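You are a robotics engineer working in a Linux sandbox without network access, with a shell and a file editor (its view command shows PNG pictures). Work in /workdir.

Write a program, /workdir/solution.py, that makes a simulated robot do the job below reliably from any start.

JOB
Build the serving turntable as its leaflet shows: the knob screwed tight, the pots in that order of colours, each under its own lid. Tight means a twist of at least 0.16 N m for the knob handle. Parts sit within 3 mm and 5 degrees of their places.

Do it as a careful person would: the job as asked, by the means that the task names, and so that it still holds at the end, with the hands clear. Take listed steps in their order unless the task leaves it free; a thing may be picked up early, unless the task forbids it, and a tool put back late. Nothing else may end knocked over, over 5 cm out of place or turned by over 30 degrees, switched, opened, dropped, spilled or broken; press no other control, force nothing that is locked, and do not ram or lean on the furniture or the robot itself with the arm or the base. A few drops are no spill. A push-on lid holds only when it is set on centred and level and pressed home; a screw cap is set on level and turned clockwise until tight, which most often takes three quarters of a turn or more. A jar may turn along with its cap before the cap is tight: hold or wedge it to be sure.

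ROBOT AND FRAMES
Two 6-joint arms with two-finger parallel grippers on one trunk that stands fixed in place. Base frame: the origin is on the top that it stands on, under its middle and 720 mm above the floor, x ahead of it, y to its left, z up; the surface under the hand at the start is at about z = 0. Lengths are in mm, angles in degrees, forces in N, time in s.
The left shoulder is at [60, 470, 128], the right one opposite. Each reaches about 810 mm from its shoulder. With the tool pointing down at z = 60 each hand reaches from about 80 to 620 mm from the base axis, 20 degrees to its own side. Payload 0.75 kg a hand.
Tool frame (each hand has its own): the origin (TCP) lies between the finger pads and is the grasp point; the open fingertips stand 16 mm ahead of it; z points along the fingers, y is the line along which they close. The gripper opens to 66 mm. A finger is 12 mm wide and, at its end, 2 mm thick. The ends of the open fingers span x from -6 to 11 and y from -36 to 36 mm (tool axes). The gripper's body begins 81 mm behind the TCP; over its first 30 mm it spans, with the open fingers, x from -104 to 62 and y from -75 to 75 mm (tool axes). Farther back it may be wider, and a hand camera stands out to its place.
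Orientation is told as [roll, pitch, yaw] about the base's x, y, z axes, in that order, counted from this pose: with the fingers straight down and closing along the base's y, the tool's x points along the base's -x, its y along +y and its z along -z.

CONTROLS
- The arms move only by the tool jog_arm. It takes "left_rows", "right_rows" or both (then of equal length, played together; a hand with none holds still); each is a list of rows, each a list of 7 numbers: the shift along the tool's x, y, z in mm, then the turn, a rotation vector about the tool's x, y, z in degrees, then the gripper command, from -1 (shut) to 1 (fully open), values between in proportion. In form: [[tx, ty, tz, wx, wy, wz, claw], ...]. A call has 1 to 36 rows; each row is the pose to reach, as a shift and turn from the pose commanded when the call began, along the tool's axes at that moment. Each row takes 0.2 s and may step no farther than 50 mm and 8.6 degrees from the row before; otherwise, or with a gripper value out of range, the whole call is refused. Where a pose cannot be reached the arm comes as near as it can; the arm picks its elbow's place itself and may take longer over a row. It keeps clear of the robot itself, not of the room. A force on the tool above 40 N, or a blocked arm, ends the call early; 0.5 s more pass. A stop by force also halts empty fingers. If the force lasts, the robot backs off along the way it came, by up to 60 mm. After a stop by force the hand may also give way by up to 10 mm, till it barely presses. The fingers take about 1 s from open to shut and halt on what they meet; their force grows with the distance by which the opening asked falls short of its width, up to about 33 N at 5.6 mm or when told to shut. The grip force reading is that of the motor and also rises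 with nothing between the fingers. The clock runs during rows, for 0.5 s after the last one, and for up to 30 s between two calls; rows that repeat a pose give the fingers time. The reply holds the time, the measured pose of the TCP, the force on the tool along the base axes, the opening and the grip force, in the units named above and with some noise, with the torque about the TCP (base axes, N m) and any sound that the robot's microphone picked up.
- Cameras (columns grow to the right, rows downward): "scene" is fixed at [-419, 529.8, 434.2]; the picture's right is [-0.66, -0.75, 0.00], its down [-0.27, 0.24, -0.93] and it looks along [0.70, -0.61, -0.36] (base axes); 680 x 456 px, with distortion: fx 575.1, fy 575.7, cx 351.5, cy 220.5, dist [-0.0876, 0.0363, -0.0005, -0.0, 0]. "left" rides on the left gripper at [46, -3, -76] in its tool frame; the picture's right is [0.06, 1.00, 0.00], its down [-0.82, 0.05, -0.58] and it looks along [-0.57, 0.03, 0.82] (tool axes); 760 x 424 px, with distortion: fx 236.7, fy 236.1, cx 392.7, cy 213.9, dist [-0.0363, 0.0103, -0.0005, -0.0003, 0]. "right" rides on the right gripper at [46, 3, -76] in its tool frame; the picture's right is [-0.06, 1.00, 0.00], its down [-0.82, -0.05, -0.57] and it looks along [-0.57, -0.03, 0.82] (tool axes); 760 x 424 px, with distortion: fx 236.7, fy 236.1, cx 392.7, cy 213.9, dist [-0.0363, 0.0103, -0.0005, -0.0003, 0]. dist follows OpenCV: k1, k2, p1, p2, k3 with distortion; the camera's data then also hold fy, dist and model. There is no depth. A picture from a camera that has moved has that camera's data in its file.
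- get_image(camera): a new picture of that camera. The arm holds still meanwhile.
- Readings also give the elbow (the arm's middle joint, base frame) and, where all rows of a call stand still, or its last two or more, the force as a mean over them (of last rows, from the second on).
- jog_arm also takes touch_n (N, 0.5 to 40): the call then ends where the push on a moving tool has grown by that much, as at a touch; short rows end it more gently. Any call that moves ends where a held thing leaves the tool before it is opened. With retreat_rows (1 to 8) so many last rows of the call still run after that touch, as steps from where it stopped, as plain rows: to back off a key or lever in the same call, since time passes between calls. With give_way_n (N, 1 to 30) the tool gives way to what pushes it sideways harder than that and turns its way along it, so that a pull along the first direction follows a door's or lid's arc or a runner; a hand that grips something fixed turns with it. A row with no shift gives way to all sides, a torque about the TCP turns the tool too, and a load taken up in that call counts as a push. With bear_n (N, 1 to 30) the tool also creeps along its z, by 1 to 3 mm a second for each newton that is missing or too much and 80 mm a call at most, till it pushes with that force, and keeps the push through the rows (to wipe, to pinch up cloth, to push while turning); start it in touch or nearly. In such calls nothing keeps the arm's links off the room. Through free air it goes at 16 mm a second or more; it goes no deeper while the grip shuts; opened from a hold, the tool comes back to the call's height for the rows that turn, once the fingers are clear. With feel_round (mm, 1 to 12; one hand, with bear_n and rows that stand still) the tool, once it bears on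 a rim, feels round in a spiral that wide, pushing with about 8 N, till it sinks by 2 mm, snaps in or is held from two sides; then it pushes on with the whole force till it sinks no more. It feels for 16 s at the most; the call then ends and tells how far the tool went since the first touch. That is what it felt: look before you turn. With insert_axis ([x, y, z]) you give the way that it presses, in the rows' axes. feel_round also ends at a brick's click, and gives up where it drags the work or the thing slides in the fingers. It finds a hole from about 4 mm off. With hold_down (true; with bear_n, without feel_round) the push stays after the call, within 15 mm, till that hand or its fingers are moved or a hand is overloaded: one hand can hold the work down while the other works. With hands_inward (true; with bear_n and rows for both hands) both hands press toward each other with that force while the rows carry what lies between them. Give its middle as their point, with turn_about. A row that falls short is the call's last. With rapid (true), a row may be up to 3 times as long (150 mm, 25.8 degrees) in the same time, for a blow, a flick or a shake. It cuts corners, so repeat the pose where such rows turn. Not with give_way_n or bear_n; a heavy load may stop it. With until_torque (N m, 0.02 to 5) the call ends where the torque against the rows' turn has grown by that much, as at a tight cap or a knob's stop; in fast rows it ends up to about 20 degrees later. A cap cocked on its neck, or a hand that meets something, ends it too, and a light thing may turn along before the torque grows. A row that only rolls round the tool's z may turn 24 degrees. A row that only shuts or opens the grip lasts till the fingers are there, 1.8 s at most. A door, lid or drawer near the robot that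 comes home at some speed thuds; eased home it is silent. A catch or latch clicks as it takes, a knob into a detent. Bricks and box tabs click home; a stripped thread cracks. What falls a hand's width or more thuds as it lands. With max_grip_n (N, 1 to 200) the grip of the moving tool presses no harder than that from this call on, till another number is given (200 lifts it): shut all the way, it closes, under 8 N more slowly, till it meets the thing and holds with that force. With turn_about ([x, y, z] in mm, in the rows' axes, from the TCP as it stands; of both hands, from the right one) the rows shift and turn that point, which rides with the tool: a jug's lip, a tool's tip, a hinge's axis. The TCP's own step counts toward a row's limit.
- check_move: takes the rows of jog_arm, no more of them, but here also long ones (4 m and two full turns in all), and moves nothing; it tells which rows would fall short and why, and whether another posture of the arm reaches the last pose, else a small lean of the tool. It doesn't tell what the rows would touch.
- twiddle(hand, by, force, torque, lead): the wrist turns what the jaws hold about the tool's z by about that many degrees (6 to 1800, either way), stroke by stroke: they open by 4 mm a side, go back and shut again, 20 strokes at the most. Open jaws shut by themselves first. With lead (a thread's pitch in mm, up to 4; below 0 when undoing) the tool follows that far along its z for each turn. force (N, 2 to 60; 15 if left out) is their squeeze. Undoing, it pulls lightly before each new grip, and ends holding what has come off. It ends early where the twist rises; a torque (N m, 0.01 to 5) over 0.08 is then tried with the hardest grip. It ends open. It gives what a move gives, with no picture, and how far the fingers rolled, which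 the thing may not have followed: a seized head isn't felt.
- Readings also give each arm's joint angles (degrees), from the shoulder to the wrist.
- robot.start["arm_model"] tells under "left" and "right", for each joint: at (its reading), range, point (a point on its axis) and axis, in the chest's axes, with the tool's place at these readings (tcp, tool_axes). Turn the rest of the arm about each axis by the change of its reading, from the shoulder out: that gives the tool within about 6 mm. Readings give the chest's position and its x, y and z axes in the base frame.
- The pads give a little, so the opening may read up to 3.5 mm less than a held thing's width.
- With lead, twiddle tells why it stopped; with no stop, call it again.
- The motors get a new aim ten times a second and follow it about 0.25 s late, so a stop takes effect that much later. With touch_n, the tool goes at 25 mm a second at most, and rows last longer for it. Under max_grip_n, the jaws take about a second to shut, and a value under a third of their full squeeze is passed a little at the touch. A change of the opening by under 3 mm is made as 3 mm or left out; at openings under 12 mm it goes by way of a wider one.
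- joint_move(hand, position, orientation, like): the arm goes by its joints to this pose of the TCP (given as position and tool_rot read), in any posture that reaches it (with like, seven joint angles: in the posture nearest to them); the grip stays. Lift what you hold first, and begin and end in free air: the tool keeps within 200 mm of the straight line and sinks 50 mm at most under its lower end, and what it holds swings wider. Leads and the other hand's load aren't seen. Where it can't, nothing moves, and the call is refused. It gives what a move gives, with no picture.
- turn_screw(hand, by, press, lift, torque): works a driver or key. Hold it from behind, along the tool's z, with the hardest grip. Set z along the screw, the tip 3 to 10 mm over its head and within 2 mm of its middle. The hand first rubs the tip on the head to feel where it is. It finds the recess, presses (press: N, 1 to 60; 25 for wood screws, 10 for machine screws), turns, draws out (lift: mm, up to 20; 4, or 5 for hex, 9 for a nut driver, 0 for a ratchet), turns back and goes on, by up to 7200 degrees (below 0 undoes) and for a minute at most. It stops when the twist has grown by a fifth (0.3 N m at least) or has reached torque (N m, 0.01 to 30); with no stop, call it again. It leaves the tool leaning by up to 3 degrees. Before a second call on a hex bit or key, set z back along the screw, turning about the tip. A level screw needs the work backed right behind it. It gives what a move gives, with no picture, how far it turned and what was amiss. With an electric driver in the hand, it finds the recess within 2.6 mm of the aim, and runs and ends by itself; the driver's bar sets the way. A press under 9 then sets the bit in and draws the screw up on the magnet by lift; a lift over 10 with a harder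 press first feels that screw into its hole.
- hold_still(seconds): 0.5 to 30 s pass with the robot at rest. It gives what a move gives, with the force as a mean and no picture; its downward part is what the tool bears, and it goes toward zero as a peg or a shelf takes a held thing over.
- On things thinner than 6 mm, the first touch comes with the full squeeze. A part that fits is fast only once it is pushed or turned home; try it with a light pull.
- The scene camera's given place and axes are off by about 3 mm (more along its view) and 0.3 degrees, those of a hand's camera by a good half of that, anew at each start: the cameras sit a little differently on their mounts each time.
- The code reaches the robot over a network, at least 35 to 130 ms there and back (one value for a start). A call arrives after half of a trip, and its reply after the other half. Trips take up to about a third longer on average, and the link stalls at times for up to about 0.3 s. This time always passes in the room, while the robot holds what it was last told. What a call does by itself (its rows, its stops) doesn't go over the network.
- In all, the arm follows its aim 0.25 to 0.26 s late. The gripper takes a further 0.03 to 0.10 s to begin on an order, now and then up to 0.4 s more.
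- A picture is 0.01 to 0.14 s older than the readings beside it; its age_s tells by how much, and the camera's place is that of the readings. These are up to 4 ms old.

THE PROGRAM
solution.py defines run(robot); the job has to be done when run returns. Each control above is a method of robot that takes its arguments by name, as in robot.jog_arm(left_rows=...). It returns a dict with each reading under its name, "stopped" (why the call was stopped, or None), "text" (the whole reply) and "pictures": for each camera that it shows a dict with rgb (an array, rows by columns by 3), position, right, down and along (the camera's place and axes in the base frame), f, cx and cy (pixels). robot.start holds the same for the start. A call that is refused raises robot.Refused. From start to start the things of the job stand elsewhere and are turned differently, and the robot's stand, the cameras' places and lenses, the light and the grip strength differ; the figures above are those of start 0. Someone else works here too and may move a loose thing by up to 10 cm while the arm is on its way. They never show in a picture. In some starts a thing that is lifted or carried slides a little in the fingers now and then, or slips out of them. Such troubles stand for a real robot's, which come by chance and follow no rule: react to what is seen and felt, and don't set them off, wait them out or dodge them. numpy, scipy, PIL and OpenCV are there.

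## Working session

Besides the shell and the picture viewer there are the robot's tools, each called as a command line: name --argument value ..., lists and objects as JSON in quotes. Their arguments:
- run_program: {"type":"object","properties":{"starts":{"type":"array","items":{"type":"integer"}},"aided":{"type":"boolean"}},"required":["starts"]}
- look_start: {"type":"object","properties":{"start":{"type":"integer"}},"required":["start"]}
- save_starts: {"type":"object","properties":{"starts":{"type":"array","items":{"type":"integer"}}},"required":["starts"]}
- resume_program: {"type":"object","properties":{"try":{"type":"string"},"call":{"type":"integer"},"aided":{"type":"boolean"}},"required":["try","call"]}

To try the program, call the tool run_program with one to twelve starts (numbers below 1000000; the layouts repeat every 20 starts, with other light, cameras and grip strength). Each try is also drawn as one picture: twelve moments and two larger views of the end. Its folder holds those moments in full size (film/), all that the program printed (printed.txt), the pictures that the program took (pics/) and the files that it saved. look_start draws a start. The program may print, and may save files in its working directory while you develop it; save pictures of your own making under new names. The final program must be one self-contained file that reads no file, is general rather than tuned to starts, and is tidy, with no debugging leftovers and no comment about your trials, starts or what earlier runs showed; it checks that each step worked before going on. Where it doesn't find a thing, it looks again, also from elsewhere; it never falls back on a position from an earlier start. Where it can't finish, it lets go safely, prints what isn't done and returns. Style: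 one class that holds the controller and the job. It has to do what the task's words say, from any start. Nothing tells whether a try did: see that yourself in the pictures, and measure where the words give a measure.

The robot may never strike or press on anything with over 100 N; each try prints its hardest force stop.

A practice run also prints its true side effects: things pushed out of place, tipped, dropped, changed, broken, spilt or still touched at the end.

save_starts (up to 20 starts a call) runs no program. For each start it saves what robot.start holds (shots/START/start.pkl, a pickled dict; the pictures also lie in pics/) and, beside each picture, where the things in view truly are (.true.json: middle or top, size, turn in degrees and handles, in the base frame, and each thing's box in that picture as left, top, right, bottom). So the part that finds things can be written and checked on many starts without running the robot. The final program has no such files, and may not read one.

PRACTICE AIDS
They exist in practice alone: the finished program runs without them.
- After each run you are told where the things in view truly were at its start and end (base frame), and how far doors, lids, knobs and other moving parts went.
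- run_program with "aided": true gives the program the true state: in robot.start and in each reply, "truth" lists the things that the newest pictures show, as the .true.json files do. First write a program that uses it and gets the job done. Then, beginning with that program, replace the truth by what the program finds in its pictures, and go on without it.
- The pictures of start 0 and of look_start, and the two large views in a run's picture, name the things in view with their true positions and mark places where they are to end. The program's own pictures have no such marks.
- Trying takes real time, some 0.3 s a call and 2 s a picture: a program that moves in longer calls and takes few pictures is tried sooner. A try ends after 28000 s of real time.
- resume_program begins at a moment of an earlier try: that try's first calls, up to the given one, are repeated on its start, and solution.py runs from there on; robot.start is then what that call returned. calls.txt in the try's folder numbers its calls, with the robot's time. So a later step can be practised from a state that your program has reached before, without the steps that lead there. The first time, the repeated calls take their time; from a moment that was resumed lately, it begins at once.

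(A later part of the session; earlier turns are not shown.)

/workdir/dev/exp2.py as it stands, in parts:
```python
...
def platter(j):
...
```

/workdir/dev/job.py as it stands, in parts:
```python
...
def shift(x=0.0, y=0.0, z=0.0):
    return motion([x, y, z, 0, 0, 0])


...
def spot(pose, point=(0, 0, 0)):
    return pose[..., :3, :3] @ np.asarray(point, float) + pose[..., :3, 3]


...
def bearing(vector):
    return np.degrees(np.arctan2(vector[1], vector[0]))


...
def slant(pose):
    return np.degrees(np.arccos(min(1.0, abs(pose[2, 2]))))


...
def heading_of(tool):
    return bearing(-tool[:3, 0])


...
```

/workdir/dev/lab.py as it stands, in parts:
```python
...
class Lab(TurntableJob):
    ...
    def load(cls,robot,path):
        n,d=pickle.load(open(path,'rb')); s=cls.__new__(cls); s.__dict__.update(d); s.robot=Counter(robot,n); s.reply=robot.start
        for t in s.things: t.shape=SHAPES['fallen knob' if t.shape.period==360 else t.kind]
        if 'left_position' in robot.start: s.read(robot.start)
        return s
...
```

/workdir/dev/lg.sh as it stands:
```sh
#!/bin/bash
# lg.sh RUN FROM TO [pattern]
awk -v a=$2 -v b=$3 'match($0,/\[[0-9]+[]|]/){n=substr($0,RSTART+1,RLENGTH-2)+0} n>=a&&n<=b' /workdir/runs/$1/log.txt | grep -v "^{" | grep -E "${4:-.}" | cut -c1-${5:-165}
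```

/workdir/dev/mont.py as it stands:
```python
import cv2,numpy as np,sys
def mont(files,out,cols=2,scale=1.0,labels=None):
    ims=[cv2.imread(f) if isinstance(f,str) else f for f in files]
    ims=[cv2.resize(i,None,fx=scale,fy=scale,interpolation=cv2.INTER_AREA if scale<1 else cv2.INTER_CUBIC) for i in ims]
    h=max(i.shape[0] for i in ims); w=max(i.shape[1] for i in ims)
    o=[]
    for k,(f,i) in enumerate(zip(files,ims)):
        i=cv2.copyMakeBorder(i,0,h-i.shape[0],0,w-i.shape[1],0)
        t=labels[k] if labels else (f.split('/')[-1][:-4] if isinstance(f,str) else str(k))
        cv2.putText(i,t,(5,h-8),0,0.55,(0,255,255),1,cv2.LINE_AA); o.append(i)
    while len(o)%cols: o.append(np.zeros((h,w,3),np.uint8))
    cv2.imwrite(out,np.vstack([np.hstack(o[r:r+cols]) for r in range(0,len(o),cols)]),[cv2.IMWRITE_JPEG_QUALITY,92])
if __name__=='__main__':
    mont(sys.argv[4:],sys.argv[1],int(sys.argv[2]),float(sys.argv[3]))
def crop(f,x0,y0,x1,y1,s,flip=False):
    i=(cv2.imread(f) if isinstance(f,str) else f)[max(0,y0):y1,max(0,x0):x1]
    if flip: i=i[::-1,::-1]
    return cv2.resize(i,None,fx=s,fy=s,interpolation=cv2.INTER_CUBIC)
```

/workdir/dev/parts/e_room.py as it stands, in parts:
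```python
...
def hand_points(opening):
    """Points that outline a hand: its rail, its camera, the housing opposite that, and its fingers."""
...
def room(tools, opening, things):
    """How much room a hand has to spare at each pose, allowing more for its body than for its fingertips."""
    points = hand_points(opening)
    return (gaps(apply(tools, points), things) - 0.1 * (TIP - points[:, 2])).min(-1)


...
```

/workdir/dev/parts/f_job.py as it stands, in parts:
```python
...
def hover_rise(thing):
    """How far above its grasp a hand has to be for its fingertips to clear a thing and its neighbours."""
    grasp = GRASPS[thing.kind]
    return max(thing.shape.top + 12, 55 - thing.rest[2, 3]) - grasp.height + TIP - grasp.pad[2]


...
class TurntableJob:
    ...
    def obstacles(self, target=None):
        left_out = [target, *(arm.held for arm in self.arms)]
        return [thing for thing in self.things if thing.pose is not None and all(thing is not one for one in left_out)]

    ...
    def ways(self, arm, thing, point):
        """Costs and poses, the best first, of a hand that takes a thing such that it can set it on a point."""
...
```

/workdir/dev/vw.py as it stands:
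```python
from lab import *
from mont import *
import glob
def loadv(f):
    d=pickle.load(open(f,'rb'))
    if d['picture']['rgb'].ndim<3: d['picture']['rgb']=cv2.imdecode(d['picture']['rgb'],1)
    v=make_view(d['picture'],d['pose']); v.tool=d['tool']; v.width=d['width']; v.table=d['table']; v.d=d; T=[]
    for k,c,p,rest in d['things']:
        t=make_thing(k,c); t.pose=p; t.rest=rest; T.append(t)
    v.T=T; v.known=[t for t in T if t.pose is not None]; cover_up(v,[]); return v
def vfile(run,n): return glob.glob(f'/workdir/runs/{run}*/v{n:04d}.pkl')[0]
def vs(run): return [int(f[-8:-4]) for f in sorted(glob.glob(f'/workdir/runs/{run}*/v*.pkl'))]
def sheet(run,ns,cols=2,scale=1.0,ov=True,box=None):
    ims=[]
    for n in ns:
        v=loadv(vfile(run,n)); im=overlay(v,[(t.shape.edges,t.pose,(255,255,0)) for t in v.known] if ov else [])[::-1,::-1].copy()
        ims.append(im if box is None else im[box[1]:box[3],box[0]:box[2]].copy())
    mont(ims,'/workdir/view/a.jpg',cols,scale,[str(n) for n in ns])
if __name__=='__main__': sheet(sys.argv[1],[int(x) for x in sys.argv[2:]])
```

View /workdir/view/a.jpg

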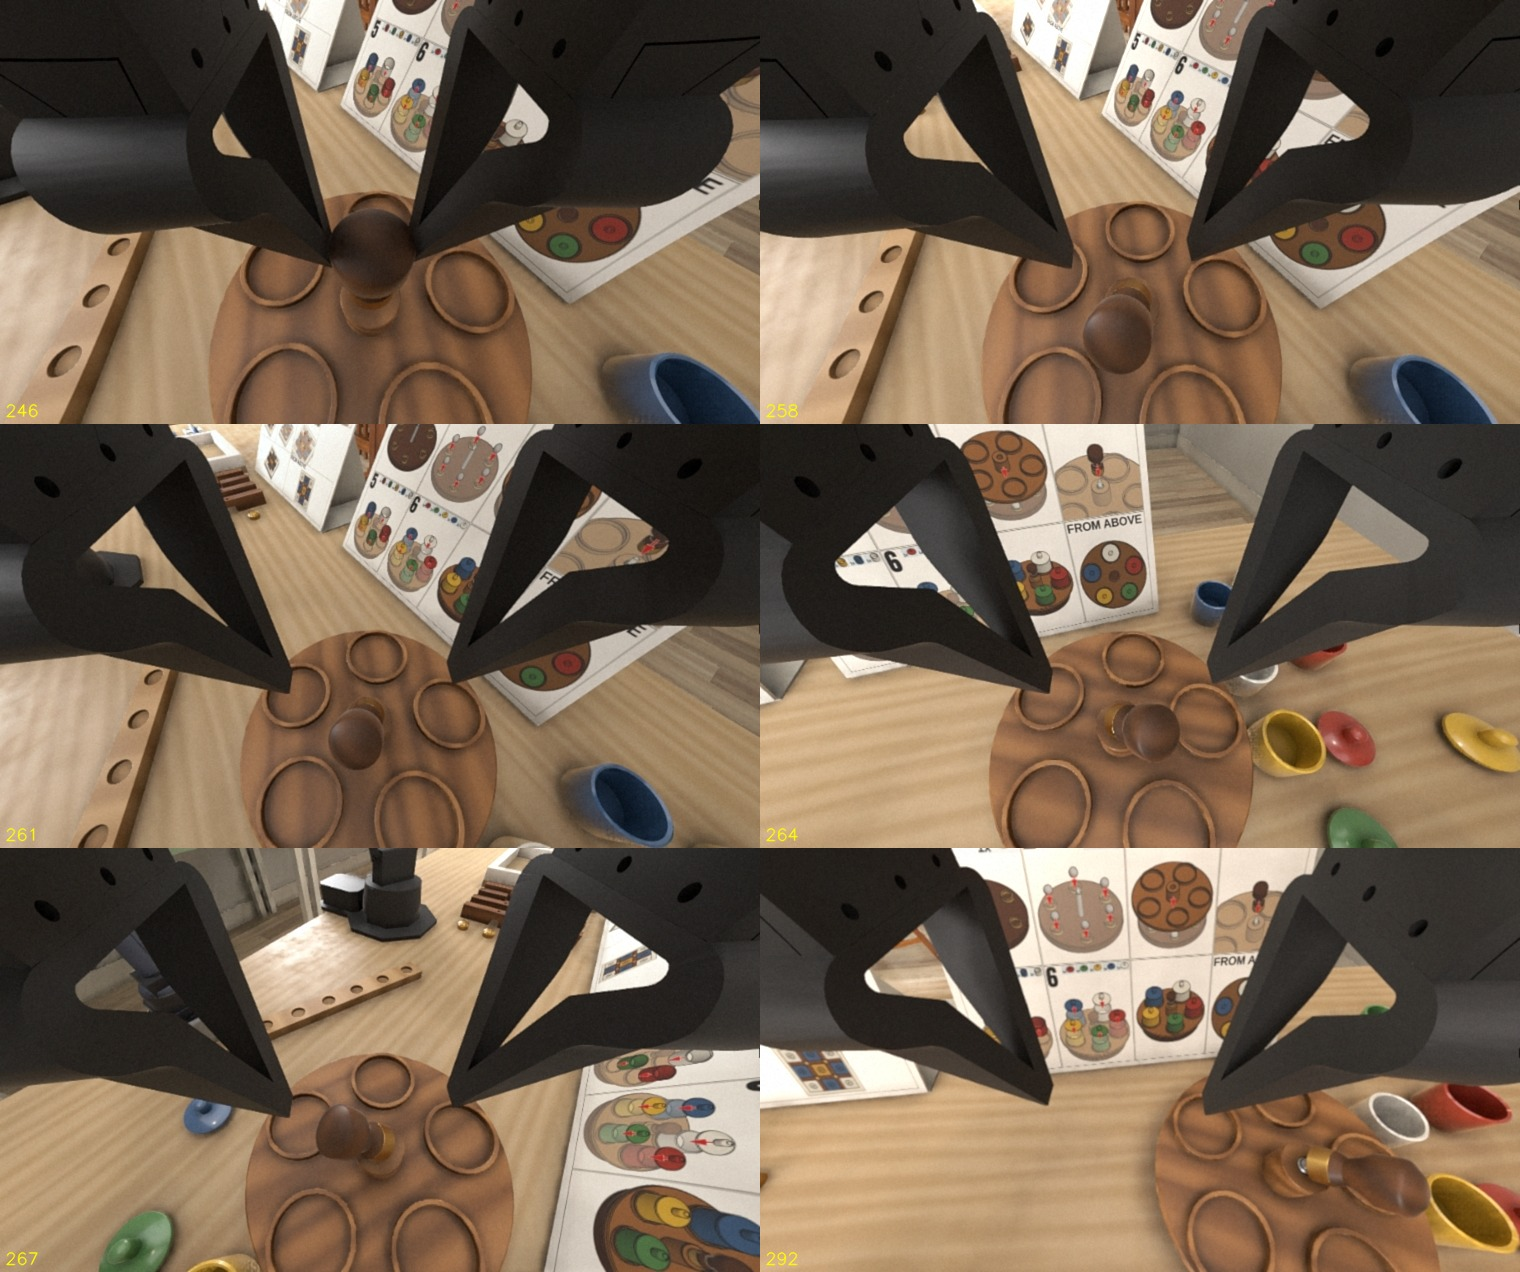

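```bash
cd /workdir/runs; for d in 02[0-7]*; do grep -q "insert knob" $d/log.txt || continue; echo "== $d"; grep -B12 -A12 "insert knob" $d/log.txt | grep -E "see knob|grip knob|insert knob|down at|spiral|thread|see platter" | cut -c1-150 | sed 's/^\[[0-9]*|[0-9]*s\]//' ; done
```

```text
== 020_start0
   see knob [ 373.4 -489.8    0. ] seen 1.00 sup 0.87 like 0.68 tilt 0.1 d=[0.2 0.1 0. ]
   grip knob [ 0.9  0.4  2.2  0.9 -2.4  0. ] seen 0.71 sup 0.87 like 0.58 w 30.2
   grip knob [ 1.4 -0.2 -0.1 -0.4 -2.2 -0. ] seen 0.67 sup 0.87 like 0.44 w 30.2
   see platter [352.8 -85.3  41.4] seen 0.47 sup 0.80 like 0.60 tilt 0.2 d=[-0.  -0.3 -0.6]
 insert knob at [353.9 -84.  154.6] err [ 0.2 -0.2 18. ] rot [-0.2 -0.4 -0.3] w 30.2 F [6.5, 9.2, 0.6] T [-0.15, 0.05, -0.02]
     down at [354.3 -83.6 150. ] err [ 0.6  0.1 13.4] rot [-0.2 -0.7 -0.2] w 30.2 F [2.9, 4.0, 15.8] T [-0.21, 0.22, -0.01]
     spiral at [354.6 -83.3 150.1] err [ 0.9  0.4 13.5] rot [-0.2 -0.9 -0.3] w 30.2 F [-6.6, -8.1, 5.9] T [0.07, 0.08, 0.02]
     spiral at [355.  -82.9 150. ] err [ 1.3  0.9 13.4] rot [-0.3 -0.5 -0.1] w 30.2 F [-6.8, -9.0, 5.7] T [0.07, 0.09, -0.02]
   grip knob [-0.7  0.3  0.4  0.5  0.8 -0. ] seen 0.67 sup 0.70 like 0.50 w 30.2
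   see platter [352.8 -85.3  41.6] seen 0.50 sup 0.83 like 0.62 tilt 0.2 d=[-0.   0.  -0.4]
 insert knob at [353.4 -83.4 152.4] err [-0.1  0.2 16.2] rot [-0.  0.  0.] w 30.2 F [7.5, 8.3, 1.8] T [-0.11, 0.11, -0.01]
     down at [353.9 -82.9 149.8] err [ 0.4  0.8 13.6] rot [-0.1 -0.9  0. ] w 30.2 F [3.7, 3.4, 17.4] T [-0.18, 0.25, -0.01]
     spiral at [354.1 -83.3 149.9] err [ 0.6  0.3 13.6] rot [-0.2 -0.6 -0.3] w 30.2 F [-7.8, -7.9, 4.3] T [0.16, 0.09, 0.03]
     spiral at [354.9 -82.3 150. ] err [ 1.4  1.3 13.7] rot [-0.3 -0.6 -0.5] w 30.2 F [-7.5, -8.7, 5.7] T [0.05, 0.05, 0.01]
   grip knob [-2.3 -0.2  0.1 -0.6  3.8  0. ] seen 0.71 sup 0.67 like 0.39 w 30.2
   see platter [352.8 -85.3  41.7] seen 0.49 sup 0.79 like 0.61 tilt 0.2 d=[ 0.  -0.  -0.3]
 insert knob at [353.5 -84.5 153.8] err [ 0.3  0.1 17.5] rot [0.1 0.  0.3] w 30.2 F [6.3, 9.1, 1.3] T [-0.12, 0.15, 0.0]
     down at [354.3 -84.1 149.6] err [ 1.1  0.6 13.2] rot [ 0.1 -1.   0. ] w 30.2 F [3.0, 3.5, 15.4] T [-0.06, 0.16, -0.03]
     spiral at [355.2 -84.8 149.4] err [ 2.  -0.2 13.1] rot [-0.2 -0.6  0.2] w 30.2 F [-5.9, -8.0, 3.7] T [0.03, 0.03, 0.05]
     spiral at [353.6 -84.  145. ] err [0.4 0.6 8.7] rot [-0.1  0.2 -0.5] w 30.2 F [-8.2, -9.8, -0.4] T [0.08, 0.06, 0.01]
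   see platter [353.6 -84.4  41.5] seen 0.54 sup 0.83 like 0.64 tilt 0.3 d=[ 0.8  0.9 -0.5]
   see platter [353.6 -84.9  41.9] seen 0.48 sup 0.77 like 0.57 tilt 0.2 d=[-0.1 -0.5 -0.1]
== 020_start19
   see knob [ 451.2 -365.3   -0.1] seen 1.00 sup 0.83 like 0.72 tilt 0.1 d=[ 0.3 -0.  -0.1]
   grip knob [ 1.1  0.1  2.3  0.7 -2.5 -0. ] seen 0.71 sup 0.87 like 0.59 w 30.4
   grip knob [ 1.4 -0.7 -0.8 -0.8 -1.8  0. ] seen 0.67 sup 0.76 like 0.45 w 30.4
   see platter [353.3 -13.9  41.4] seen 0.47 sup 0.81 like 0.56 tilt 0.2 d=[ 0.   0.  -0.6]
 insert knob at [352.9 -13.6 152.5] err [-0.9 -0.8 15.9] rot [-0.   0.2  0. ] w 30.4 F [-3.2, -6.7, -1.1] T [-0.01, 0.01, 0.02]
     down at [353.  -12.9 149.7] err [-0.8 -0.  13.1] rot [-0.  -0.5  0. ] w 30.4 F [7.0, 11.4, 7.0] T [-0.22, 0.14, 0.01]
     spiral at [355.2 -12.7 149.3] err [ 1.4  0.1 12.8] rot [-0.1 -0.2 -0.3] w 30.4 F [-9.8, -13.2, -0.1] T [0.1, -0.02, -0.02]
     spiral at [355.7 -11.7 149.1] err [ 1.9  1.1 12.6] rot [-0.  -0.2 -0.1] w 30.4 F [-8.3, -12.7, 1.4] T [0.1, -0.02, 0.03]
   grip knob [ 0.6  0.1  1.3  0.1 -1.2 -0. ] seen 0.67 sup 0.70 like 0.47 w 30.4
   see platter [353.5 -13.9  41.7] seen 0.46 sup 0.82 like 0.61 tilt 0.1 d=[ 0.2 -0.  -0.3]
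 insert knob at [355.3 -13.  153.1] err [ 0.3  0.5 17.9] rot [ 0.3  0.2 -0.2] w 30.4 F [1.5, 4.0, -1.8] T [0.04, -0.08, -0.02]
     down at [354.8 -14.  149.5] err [-0.2 -0.6 14.2] rot [-0.5 -0.7 -0.1] w 30.4 F [7.3, 12.9, 6.3] T [-0.17, 0.14, 0.01]
     spiral at [356.8 -13.1 148.8] err [ 1.8  0.3 13.5] rot [-0.3 -0.2 -0. ] w 30.4 F [-7.7, -12.7, 1.3] T [0.05, 0.0, 0.01]
     spiral at [355.1 -13.3 143.8] err [0.1 0.1 8.6] rot [ 0.4  0.6 -0.4] w 30.4 F [-12.4, -20.2, -2.2] T [0.14, -0.02, 0.06]
 SETBACK the thread of the knob has not taken
   see platter none
== 021_start2
   see knob [ 427.  -441.5   -1.5] seen 1.00 sup 0.77 like 0.70 tilt 0.2 d=[-0.3 -0.5 -1.5]
   grip knob [ 0.1 -0.4 -0.2 -0.4 -0.5  0. ] seen 0.64 sup 0.77 like 0.67 w 30.3
   grip knob [-1.  -0.1  4.8  0.5  2.3  0. ] seen 0.68 sup 0.71 like 0.50 w 30.3
   see platter [317.1 -59.5  41.6] seen 0.85 sup 0.82 like 0.70 tilt 0.2 d=[-0.5 -0.3 -0.4]
 insert knob at [318.6 -56.6 150. ] err [-0.  -0.6  8.3] rot [-0.   0.2  0.1] w 30.6 F [5.8, 9.0, 1.1] T [-0.12, 0.04, 0.01]
     down at [318.4 -55.9 145.7] err [-0.2  0.1  4. ] rot [-0.  -0.4  0.2] w 30.6 F [2.0, 2.7, 18.2] T [-0.21, 0.27, -0.05]
     spiral at [318.4 -55.9 145.7] err [-0.2  0.1  3.9] rot [-0.1 -0.6  0.1] w 30.6 F [-8.0, -10.2, 6.0] T [0.04, -0.07, -0.06]
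     spiral at [318.5 -55.9 145.6] err [-0.1  0.1  3.9] rot [-0.5 -0.3 -0.1] w 30.6 F [-10.4, -12.4, 5.8] T [0.01, -0.07, -0.02]
   grip knob [-0.1 -0.  -3.6  0.3 -0.5  0. ] seen 0.65 sup 0.77 like 0.47 w 30.6
   see platter [315.4 -62.   41.7] seen 0.85 sup 0.81 like 0.69 tilt 0.2 d=[-1.7 -2.5 -0.3]
 insert knob at [316.5 -57.6 153. ] err [-0.5  0.3  7.7] rot [-0.   0.1  0.3] w 30.6 F [0.7, 0.0, 1.5] T [-0.04, 0.08, 0.03]
     down at [317.6 -57.8 145.7] err [0.5 0.1 0.4] rot [ 0.1 -0.1  0.4] w 30.6 F [2.2, 4.8, 15.0] T [-0.22, 0.21, 0.01]
   see platter [315.1 -62.   41.6] seen 1.18 sup 0.81 like 0.70 tilt 0.4 d=[-0.3 -0.  -0.4]
   see knob [316.3 -60.9  91.9] seen 0.94 sup 0.53 like 0.60 tilt 0.2 d=[ 1.1  1.  -4.1]
   see platter [315.3 -61.9  41.5] seen 1.19 sup 0.83 like 0.71 tilt 0.3 d=[ 0.1  0.1 -0.5]
   see platter [315.7 -61.8  41.4] seen 1.00 sup 0.72 like 0.70 tilt 0.2 d=[ 0.4  0.1 -0.6]
== 021_start4
   see knob [ 463.7 -386.3   -0.6] seen 1.00 sup 0.74 like 0.67 tilt 0.2 d=[-0.6  0.4 -0.6]
   grip knob [ 3.7  0.8 -0.6  1.  -4.7  0. ] seen 0.62 sup 0.83 like 0.65 w 30.4
   grip knob [0.1 2.5 0.1 3.2 0.3 0. ] seen 0.65 sup 0.81 like 0.42 w 30.4
   see platter [305.3  -5.   41.7] seen 0.98 sup 0.83 like 0.69 tilt 0.3 d=[-0.2 -0.3 -0.3]
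 insert knob at [303.8  -2.7 154.1] err [ 0.1 -0.5  7.9] rot [-0.2 -0.2 -0.2] w 30.4 F [-2.0, -3.4, -0.5] T [-0.1, 0.03, -0.02]
     down at [303.4  -3.2 149.5] err [-0.3 -1.   3.4] rot [ 0.5 -0.5  0.1] w 30.4 F [5.4, 10.6, 5.2] T [-0.22, 0.17, 0.0]
     spiral at [303.2  -1.5 149.3] err [-0.4  0.7  3.2] rot [ 0.1 -0.6 -0.2] w 30.4 F [-7.0, -11.1, 3.0] T [0.01, 0.03, 0.0]
     spiral at [304.4  -0.9 149.2] err [0.7 1.3 3.1] rot [-0.1 -0.6 -0.2] w 30.4 F [-6.4, -12.0, 2.8] T [0.08, 0.08, -0.01]
   grip knob [ 0.8 -1.7  0.9 -2.5 -1.9  0.1] seen 0.62 sup 0.58 like 0.46 w 30.4
   see platter [305.2  -5.1  41.9] seen 0.98 sup 0.87 like 0.71 tilt 0.2 d=[-0.1 -0.1 -0.1]
 insert knob at [304.6  -1.  152.6] err [0.1 0.3 7.4] rot [ 0.1 -0.1  0. ] w 30.4 F [6.3, 14.2, 3.7] T [-0.2, 0.04, -0.04]
     down at [304.8  -1.3 149.3] err [ 0.3 -0.1  4. ] rot [ 0.5 -0.6  0. ] w 30.4 F [4.8, 11.8, 6.5] T [-0.28, 0.07, -0.03]
     spiral at [304.4  -1.  149. ] err [-0.2  0.2  3.7] rot [ 0.4 -0.6 -0.3] w 30.4 F [-7.7, -11.8, 3.1] T [0.01, -0.04, -0.03]
     spiral at [305.   -0.5 149. ] err [0.5 0.7 3.7] rot [ 0.1 -0.6 -0.2] w 30.4 F [-6.6, -11.3, 2.6] T [0.05, 0.01, -0.02]
   grip knob [-0.8 -0.6 -0.1 -0.8  1.  -0. ] seen 0.62 sup 0.66 like 0.48 w 30.4
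   see platter [305.4  -5.1  42. ] seen 1.02 sup 0.84 like 0.68 tilt 0.3 d=[ 0.2  0.  -0. ]
 insert knob at [302.8  -1.8 153.3] err [-0.1  0.3  7.9] rot [ 0.  -0.  -0.2] w 30.4 F [5.6, 12.8, 2.3] T [-0.2, 0.02, 0.01]
     down at [302.5  -2.6 149.2] err [-0.4 -0.5  3.8] rot [ 0.7 -0.3  0.1] w 30.4 F [5.6, 10.6, 4.7] T [-0.19, 0.07, -0.02]
     spiral at [302.9  -1.6 148.9] err [-0.   0.5  3.5] rot [ 0.5 -0.3 -0. ] w 30.4 F [-6.3, -11.7, 2.7] T [0.01, 0.01, -0.05]
     spiral at [304.9  -2.  149.1] err [2.  0.1 3.7] rot [ 0.5 -0.3 -0. ] w 30.4 F [-6.5, -11.3, 3.4] T [0.08, 0.04, -0.02]
   see platter none
   see knob [ 461.1 -386.3   -0.4] seen 1.00 sup 0.76 like 0.65 tilt 0.2 d=[-0.2 -0.2 -0.4]
   grip knob [ 0.2 -0.2  0.4 -0.4 -0.4  0.1] seen 0.65 sup 0.81 like 0.61 w 30.4
   grip knob [ 0.  -0.1 -1.8 -0.9 -0.3 -0. ] seen 0.64 sup 0.65 like 0.47 w 30.2
   see platter [305.1  -5.1  41.7] seen 0.96 sup 0.81 like 0.66 tilt 0.4 d=[-0.3  0.  -0.3]
 insert knob at [307.4  -1.  158.5] err [-0.1  0.8 11. ] rot [-0.1 -0.1 -0.2] w 30.2 F [7.3, 11.7, 2.0] T [-0.15, 0.03, 0.0]
     down at [307.1  -1.4 151.9] err [-0.4  0.4  4.4] rot [-0.1 -0.5 -0. ] w 30.2 F [3.0, 6.8, 0.2] T [-0.06, 0.09, 0.02]
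     spiral at [306.8  -2.6 147.9] err [-0.7 -0.8  0.4] rot [0.1 0.  0.1] w 30.2 F [-7.8, -12.5, 0.8] T [0.03, -0.12, -0.09]
   see platter [305.1  -4.9  41.6] seen 1.20 sup 0.84 like 0.69 tilt 0.5 d=[ 0.   0.1 -0.4]
   see knob [305.1  -4.9  94.2] seen 0.94 sup 0.66 like 0.53 tilt 0.5 d=[-0.   0.  -1.8]
   see platter [305.1  -5.   42. ] seen 1.19 sup 0.85 like 0.69 tilt 0.5 d=[ 0. -0. -0.]
   see platter [305.2  -4.8  41.9] seen 1.00 sup 0.75 like 0.62 tilt 0.1 d=[ 0.1  0.2 -0.1]
== 022_start7
   see platter [337.5  -8.3  42. ] seen 1.10 sup 0.73 like 0.57 tilt 0.1 d=[ 0.2  0.3 -0. ]
   see knob [ 405.  -350.1   -0.1] seen 1.00 sup 0.75 like 0.67 tilt 0.2 d=[-0.  -0.3 -0.1]
   grip knob [ 0.2  0.   0.   0.   0.  -0. ] sup 0.76 w 30.4
   see platter [337.4  -8.1  41.7] seen 0.92 sup 0.76 like 0.69 tilt 0.1 d=[-0.1  0.1 -0.3]
 insert knob at [339.4  -4.8 154.8] err [-0.1 -0.3  7.8] rot [-0.  -0.  -0.1] w 30.4 F [-6.0, -11.5, -5.3] T [0.12, -0.05, 0.04]
     down at [340.3  -4.4 145. ] err [ 0.8  0.1 -2. ] rot [ 0.  -0.5 -0.2] w 30.4 F [6.8, 8.4, 0.1] T [-0.02, 0.09, -0.01]
   see platter [337.6  -8.2  41.5] seen 1.24 sup 0.77 like 0.73 tilt 0.1 d=[ 0.2 -0.1 -0.5]
   see knob [336.6 -10.   93.7] seen 1.00 sup 0.80 like 0.48 tilt 4.1 d=[-1.  -1.8 -2.3]
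   see platter [337.5  -8.1  41.8] seen 1.24 sup 0.77 like 0.72 tilt 0.1 d=[-0.1  0.2 -0.2]
   see platter [337.8  -8.3  41.7] seen 1.08 sup 0.74 like 0.63 tilt 0.2 d=[ 0.2 -0.2 -0.3]
== 025_start8
   see knob [ 516.1 -429.6   -0.8] seen 1.00 sup 0.55 like 0.49 tilt 0.0 d=[-7.7  0.6 -0.8]
   see knob [ 523.1 -429.5    0.3] seen 1.00 sup 0.75 like 0.69 tilt 0.1 d=[-0.6  0.7  0.3]
   grip knob [-0.1 -0.1  3.6  0.   0.   0. ] sup 0.89 w 30.4
   see platter [307.   -0.1  41.6] seen 0.90 sup 0.72 like 0.68 tilt 0.1 d=[-0.5 -0.5 -0.4]
 insert knob at [308.3   3.7 149.4] err [-0.5  0.1  7. ] rot [-0.2 -0.1 -0.2] w 30.4 F [5.9, 13.1, 1.4] T [-0.17, 0.01, 0.0]
     down at [309.    2.9 142.7] err [ 0.1 -0.7  0.3] rot [-0.  -0.   0.1] w 30.4 F [3.6, 7.7, 3.1] T [-0.06, -0.07, -0.01]
   see platter [307.8  -0.1  41.6] seen 1.25 sup 0.76 like 0.69 tilt 0.1 d=[ 0.7  0.1 -0.4]
   thread 4.8
   see platter [307.5  -0.2  41.5] seen 1.25 sup 0.76 like 0.70 tilt 0.1 d=[-0.3 -0.2 -0.5]
   see platter [307.4   0.1  41.4] seen 1.08 sup 0.77 like 0.64 tilt 0.2 d=[-0.1  0.3 -0.6]
   thread 6.9
== 026_start10
   see platter [338.8 -12.7  41.6] seen 1.09 sup 0.78 like 0.58 tilt 0.1 d=[ 0.1  0.3 -0.4]
   see knob [ 437.3 -387.4    0. ] seen 1.00 sup 0.80 like 0.68 tilt 0.2 d=[-0.8  0.   0. ]
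   grip knob [ 0.2  0.1  1.5 -0.  -0.  -0. ] sup 0.63 w 30.3
   see platter [338.7 -12.7  41.4] seen 0.86 sup 0.79 like 0.64 tilt 0.1 d=[-0.1 -0.  -0.6]
 insert knob at [341.2  -9.5 151.9] err [0.7 0.2 7.9] rot [-0.   0.1 -0.1] w 30.3 F [-5.1, -8.8, -3.5] T [0.04, -0.08, 0.02]
     down at [341.1  -9.3 142.6] err [ 0.5  0.5 -1.4] rot [-0.  -0.1  0.1] w 30.3 F [8.7, 12.2, 3.5] T [-0.1, 0.14, 0.02]
   see platter [338.8 -12.7  41.7] seen 1.18 sup 0.79 like 0.65 tilt 0.3 d=[ 0.1  0.  -0.3]
   thread 6.4
   see platter [338.8 -12.7  41.6] seen 1.17 sup 0.80 like 0.67 tilt 0.3 d=[-0.1  0.  -0.4]
   see platter [338.8 -12.8  41.4] seen 0.99 sup 0.77 like 0.62 tilt 0.2 d=[ 0.1 -0.2 -0.6]
   thread 7.1
== 026_start6
   see platter [331.7 -20.7  41.8] seen 1.17 sup 0.78 like 0.55 tilt 0.1 d=[ 0.2  0.  -0.2]
   see knob [ 432.9 -377.    -0.4] seen 1.00 sup 0.77 like 0.70 tilt 0.2 d=[-1.1 -0.9 -0.4]
   grip knob [ 0.2 -0.   0.   0.   0.   0. ] sup 0.84 w 30.4
   see platter [331.4 -21.   41.6] seen 0.97 sup 0.81 like 0.66 tilt 0.1 d=[-0.3 -0.3 -0.4]
 insert knob at [333.6 -18.3 154.9] err [0.5 0.  8.6] rot [-0.3  0.3  0.2] w 30.4 F [6.8, 12.0, 1.5] T [-0.09, 0.03, 0.03]
     down at [333.  -18.8 145.4] err [-0.2 -0.4 -0.9] rot [-0.2  0.4 -0.1] w 30.4 F [5.3, 9.4, 3.0] T [-0.21, 0.06, -0.07]
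   see platter [331.5 -21.1  41.5] seen 1.24 sup 0.78 like 0.69 tilt 0.1 d=[ 0.1 -0.1 -0.5]
   thread 4.4
   see platter [331.4 -20.8  41.4] seen 1.24 sup 0.77 like 0.68 tilt 0.1 d=[-0.1  0.3 -0.6]
   see platter [331.2 -21.3  41.6] seen 1.05 sup 0.78 like 0.59 tilt 0.1 d=[-0.2 -0.5 -0.4]
   thread 7.1
== 026_start9
   see knob [ 454.6 -504.    -1.8] seen 1.00 sup 0.90 like 0.70 tilt 0.1 d=[ 1.1 -0.2 -1.8]
   see knob [ 453.3 -504.    -0.3] seen 1.00 sup 0.73 like 0.68 tilt 0.1 d=[-1.3  0.  -0.3]
   grip knob [ 0.1 -0.   0.2  0.  -0.  -0. ] sup 0.83 w 30.6
   see platter [273.7 -95.6  41.9] seen 0.94 sup 0.83 like 0.66 tilt 0.1 d=[-0.2  0.4 -0.1]
 insert knob at [275.4 -92.8 152.7] err [0.2 0.2 7.4] rot [0.1 0.1 0. ] w 30.6 F [0.2, 0.5, 2.0] T [-0.11, 0.14, -0.01]
     down at [275.  -93.2 143.2] err [-0.2 -0.2 -2.1] rot [ 0.   0.3 -0. ] w 30.6 F [0.1, 1.5, 11.6] T [-0.22, 0.17, 0.01]
   see platter [274.  -96.   41.8] seen 1.20 sup 0.87 like 0.68 tilt 0.3 d=[ 0.3 -0.4 -0.2]
   thread 4.4
   see platter [273.7 -95.8  41.5] seen 1.19 sup 0.85 like 0.69 tilt 0.3 d=[-0.3  0.2 -0.5]
   see platter [273.8 -96.   41.9] seen 1.02 sup 0.80 like 0.63 tilt 0.3 d=[ 0.1 -0.2 -0.1]
   thread 7.6
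== 027_start11
   see platter [363.4 -24.8  41.6] seen 1.13 sup 0.81 like 0.49 tilt 0.1 d=[ 0.9  2.2 -0.4]
   see knob [ 471.  -366.8   -1. ] seen 1.00 sup 0.80 like 0.66 tilt 0.1 d=[-0.4 -0.6 -1. ]
   grip knob [ 0.1 -0.  -1.3  0.  -0.  -0. ] sup 0.80 w 30.5
   see platter [363.2 -25.   41. ] seen 0.98 sup 0.82 like 0.62 tilt 0.2 d=[-0.1 -0.2 -1. ]
 insert knob at [364.1 -22.4 155.1] err [-0.7  0.1  7. ] rot [ 0.2 -0.  -0.4] w 30.5 F [-7.5, -10.7, -3.8] T [0.12, -0.09, -0.04]
     down at [365.4 -21.7 145.8] err [ 0.6  0.8 -2.3] rot [ 0.1 -0.2  0. ] w 30.5 F [8.4, 12.2, 2.4] T [-0.13, 0.1, 0.05]
   see platter [363.4 -25.2  41.4] seen 1.22 sup 0.82 like 0.65 tilt 0.2 d=[ 0.2 -0.2 -0.6]
   thread 6.0
   see platter [363.3 -25.6  41.1] seen 1.03 sup 0.81 like 0.61 tilt 0.1 d=[-0.1 -0.4 -0.9]
   see platter [362.9 -25.3  41.3] seen 1.04 sup 0.80 like 0.60 tilt 0.2 d=[-0.4  0.3 -0.7]
   thread 7.0
== 027_start12
   see platter [348.2 -71.8  41.7] seen 0.89 sup 0.74 like 0.46 tilt 0.1 d=[ 0.6  0.5 -0.3]
   see knob [ 369.7 -476.8   -0.3] seen 1.00 sup 0.77 like 0.70 tilt 0.0 d=[-0.3 -0.2 -0.3]
   grip knob [ 0.1 -0.   0.2  0.  -0.  -0. ] sup 0.70 w 30.4
   see platter [348.  -71.7  41.5] seen 0.88 sup 0.86 like 0.68 tilt 0.1 d=[-0.2  0.1 -0.5]
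 insert knob at [349.2 -69.9 154. ] err [-0.3 -0.3  8.8] rot [ 0.  -0.2  0. ] w 30.4 F [5.0, 7.4, 0.4] T [-0.12, 0.04, 0.01]
     down at [350.7 -67.6 144.1] err [ 1.3  2.  -1.2] rot [ 0.  -0.5 -0.1] w 30.4 F [0.9, 3.0, 12.0] T [0.02, 0.08, 0.01]
   see platter [348.  -71.9  41.4] seen 1.16 sup 0.86 like 0.68 tilt 0.2 d=[ 0.1 -0.2 -0.6]
   thread 4.8
   see platter [347.7 -72.   41.3] seen 1.19 sup 0.87 like 0.68 tilt 0.2 d=[-0.3 -0.1 -0.7]
   see platter [347.6 -71.7  41.2] seen 1.02 sup 0.80 like 0.63 tilt 0.4 d=[-0.2  0.3 -0.8]
   thread 6.9
== 027_start13
   see platter [324.5  -8.7  41.4] seen 1.14 sup 0.85 like 0.56 tilt 0.1 d=[ 0.1  0.  -0.6]
   see knob [ 450.2 -377.1   -0.1] seen 1.00 sup 0.75 like 0.70 tilt 0.2 d=[-0.6 -0.5 -0.1]
   grip knob [ 0.1  0.1 -1.8 -0.  -0.  -0. ] sup 0.80 w 30.3
   see platter [324.6  -8.8  41.6] seen 0.90 sup 0.84 like 0.64 tilt 0.2 d=[ 0.  -0.  -0.4]
 insert knob at [326.   -6.4 154.8] err [-0.1 -0.   8.2] rot [-0.  -0.1  0. ] w 30.3 F [5.2, 9.8, 3.5] T [-0.15, 0.04, -0.03]
     down at [326.2  -6.2 144.6] err [ 0.2  0.2 -2.1] rot [-0.  -0.3  0. ] w 30.3 F [4.8, 9.0, 2.4] T [-0.1, -0.01, -0.01]
   see platter [324.5  -9.   41.9] seen 1.21 sup 0.86 like 0.67 tilt 0.3 d=[-0.1 -0.2 -0.1]
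   thread 6.4
   see platter [324.6  -9.   41.7] seen 1.22 sup 0.85 like 0.67 tilt 0.3 d=[ 0.1 -0.1 -0.3]
   see platter [324.4  -9.2  41.8] seen 1.06 sup 0.79 like 0.63 tilt 0.1 d=[-0.2 -0.1 -0.2]
   thread 7.4
== 027_start14
   see platter [340.9 -11.4  41.4] seen 1.14 sup 0.83 like 0.60 tilt 0.1 d=[ 0.3  0.2 -0.6]
   see knob [ 402.5 -352.2   -3.2] seen 1.00 sup 0.71 like 0.67 tilt 0.1 d=[ 1.6 -0.8 -3.2]
   grip knob [ 0.2  0.  -2.8  0.   0.   0. ] sup 0.65 w 30.4
   see platter [340.7 -11.2  41.5] seen 0.95 sup 0.82 like 0.70 tilt 0.3 d=[-0.1  0.2 -0.5]
 insert knob at [342.6  -7.7 154.5] err [0.1 0.3 5.8] rot [-0.   0.4  0.5] w 30.4 F [-1.6, -6.1, -2.1] T [0.05, -0.07, -0.01]
     down at [342.4  -7.6 149.3] err [-0.2  0.4  0.6] rot [-0.  -0.3  0.1] w 30.4 F [6.4, 9.5, 4.2] T [-0.2, 0.12, 0.03]
   see platter [340.8 -11.3  41.3] seen 1.19 sup 0.83 like 0.69 tilt 0.3 d=[ 0.  -0.1 -0.7]
   see platter [340.7 -11.3  41.3] seen 1.43 sup 0.85 like 0.71 tilt 0.4 d=[-0.1  0.  -0.7]
   see platter [341.1 -11.1  41.2] seen 1.40 sup 0.83 like 0.68 tilt 0.2 d=[ 0.4  0.2 -0.8]
   see platter [340.8 -11.6  41.1] seen 1.38 sup 0.79 like 0.72 tilt 0.2 d=[-0.2 -0.5 -0.9]grep: 023_start8/log.txt: No such file or directory
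grep: 024_start8/log.txt: No such file or directory
```

```bash
cd /workdir/dev; grep -l feel_round *.py; python - <<'E'
from vw import *
import pickle
sheet('027_start11',[548,553],2,1.0,ov=True)
n,d=pickle.load(open('/workdir/runs/027_start11/ck_561.pkl','rb')); print(d['right'].joints,d['right'].limits)
E
grep -h "FALLEN" ../runs/02[2-6]*/log.txt | cut -c1-150 | head -20; grep -h "see knob\|FIND knob" ../runs/02[5-7]*/log.txt | grep -v "none\|FALLEN" | awk '{for(i=1;i<=NF;i++) if($i=="like") print $(i+1)}' | sort -n | tr '\n' ' '
```

```text
exp3.py
[ 61.4  23.8  77.    1.1  80.5 175.5] [[-175. -104.    2. -175. -105. -175.]
 [ 175.   70.  178.  175.  126.  175.]]
[197|322s]   FIND knob FALLEN [ 523.3 -429.3    1.1] seen 0.85 sup 0.70 like 0.61 tilt 0.1
[203|327s]   see knob FALLEN [ 524.1 -429.5   -0.1] seen 1.00 sup 0.67 like 0.57 tilt 0.0 d=[ 6.7  2.1 -0.1]
[214|335s]   see knob FALLEN [ 523.7 -430.2    4.7] seen 1.00 sup 0.65 like 0.56 tilt 0.1 d=[6.1 0.7 4.7]
0.35 0.39 0.45 0.47 0.49 0.49 0.50 0.50 0.51 0.54 0.57 0.57 0.58 0.60 0.62 0.63 0.63 0.64 0.65 0.65 0.65 0.65 0.65 0.66 0.66 0.66 0.66 0.67 0.67 0.67 0.67 0.67 0.67 0.67 0.67 0.67 0.67 0.67 0.67 0.67 0.67 0.67 0.67 0.67 0.68 0.68 0.68 0.68 0.68 0.68 0.68 0.68 0.68 0.69 0.69 0.69 0.69 0.69 0.69 0.70 0.70 0.70 0.70 0.70 0.70 0.71 0.72 0.72 0.73 
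```

View /workdir/view/a.jpg

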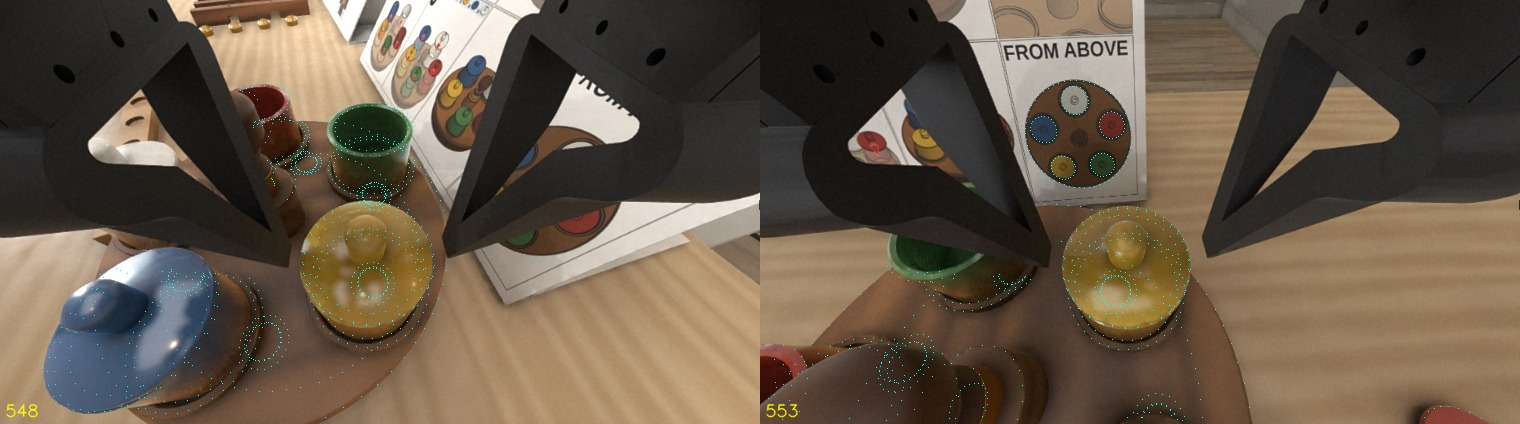

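```bash
cd /workdir/dev; python - <<'E'
from vw import *
n,d=pickle.load(open('/workdir/runs/027_start11/ck_545.pkl','rb'))
s=Lab.__new__(Lab); s.__dict__.update(d)
v=loadv(vfile('027_start11',548)); pot=s.pots['yellow']
g=shift(z=-hover_rise(pot))@v.tool
print(hover_rise(pot),spot(g),heading_of(g),slant(g),bearing(spot(pot.pose)-spot(s.platter.pose)))
for t in s.obstacles(pot):
    r=room(g,66,[t])
    if r<12: print(t.name,r,spot(t.pose))
print([(round(c,1),round(heading_of(t)),round(slant(t))) for c,t in islice(s.ways(s.right,pot,spot(pot.pose)),10)])
P=hand_points(66); print(P[-60:].round(0).tolist())
E
./lg.sh 027_start11 548 550; grep -n "" ../runs/027_start11/calls.txt | sed -n 549,550p
```

```text
37.0 [406.5 -90.4  76.3] 77.16548564673174 0.8838719307740734 -53.91527705724064
platter -0.03983729536226832 [360.2 -31.6  42. ]
blue pot 2.9272435349930728 [315. -94.  52.]
yellow lid 1.1205166613651354 [405.6 -93.9  87. ]
blue lid 2.9272435349930728 [315. -94.  87.]
knob 2.215982594107304 [360.2 -31.6  87. ]
[(np.float64(11.0), 77, 0), (np.float64(11.1), 87, 0), (np.float64(11.4), 97, 0), (np.float64(11.4), -3, 0), (np.float64(11.7), 107, 0), (np.float64(11.7), -13, 0), (np.float64(11.9), 77, 10), (np.float64(12.1), 87, 10), (np.float64(12.1), -23, 0), (np.float64(12.1), 117, 0)]
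[[-15.0, 68.0, -49.0], [-4.0, 68.0, -49.0], [6.0, 68.0, -49.0], [17.0, 68.0, -49.0], [-15.0, -33.0, -49.0], [-4.0, -33.0, -49.0], [6.0, -33.0, -49.0], [17.0, -33.0, -49.0], [-15.0, -44.0, -49.0], [-4.0, -44.0, -49.0], [6.0, -44.0, -49.0], [17.0, -44.0, -49.0], [-15.0, -56.0, -49.0], [-4.0, -56.0, -49.0], [6.0, -56.0, -49.0], [17.0, -56.0, -49.0], [-15.0, -68.0, -49.0], [-4.0, -68.0, -49.0], [6.0, -68.0, -49.0], [17.0, -68.0, -49.0], [-18.0, 33.0, -62.0], [-6.0, 33.0, -62.0], [5.0, 33.0, -62.0], [17.0, 33.0, -62.0], [-18.0, 43.0, -62.0], [-6.0, 43.0, -62.0], [5.0, 43.0, -62.0], [17.0, 43.0, -62.0], [-18.0, 54.0, -62.0], [-6.0, 54.0, -62.0], [5.0, 54.0, -62.0], [17.0, 54.0, -62.0], [-18.0, 64.0, -62.0], [-6.0, 64.0, -62.0], [5.0, 64.0, -62.0], [17.0, 64.0, -62.0], [-18.0, 74.0, -62.0], [-6.0, 74.0, -62.0], [5.0, 74.0, -62.0], [17.0, 74.0, -62.0], [-18.0, -33.0, -62.0], [-6.0, -33.0, -62.0], [5.0, -33.0, -62.0], [17.0, -33.0, -62.0], [-18.0, -43.0, -62.0], [-6.0, -43.0, -62.0], [5.0, -43.0, -62.0], [17.0, -43.0, -62.0], [-18.0, -54.0, -62.0], [-6.0, -54.0, -62.0], [5.0, -54.0, -62.0], [17.0, -54.0, -62.0], [-18.0, -64.0, -62.0], [-6.0, -64.0, -62.0], [5.0, -64.0, -62.0], [17.0, -64.0, -62.0], [-18.0, -74.0, -62.0], [-6.0, -74.0, -62.0], [5.0, -74.0, -62.0], [17.0, -74.0, -62.0]]
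[548|796s] look right [406.5 -90.4 113.3]
[548|796s]   see platter [358.2 -32.5  41.7] seen 0.37 sup 0.82 like 0.50 tilt 0.3 d=[-2.  -0.9 -0.3]
[549|799s] SETBACK the hand did not get round the yellow pot
=== STEP 550 placed 16 real 643
549:549 798.6 s jog_arm
550:550 800.6 s jog_arm
```

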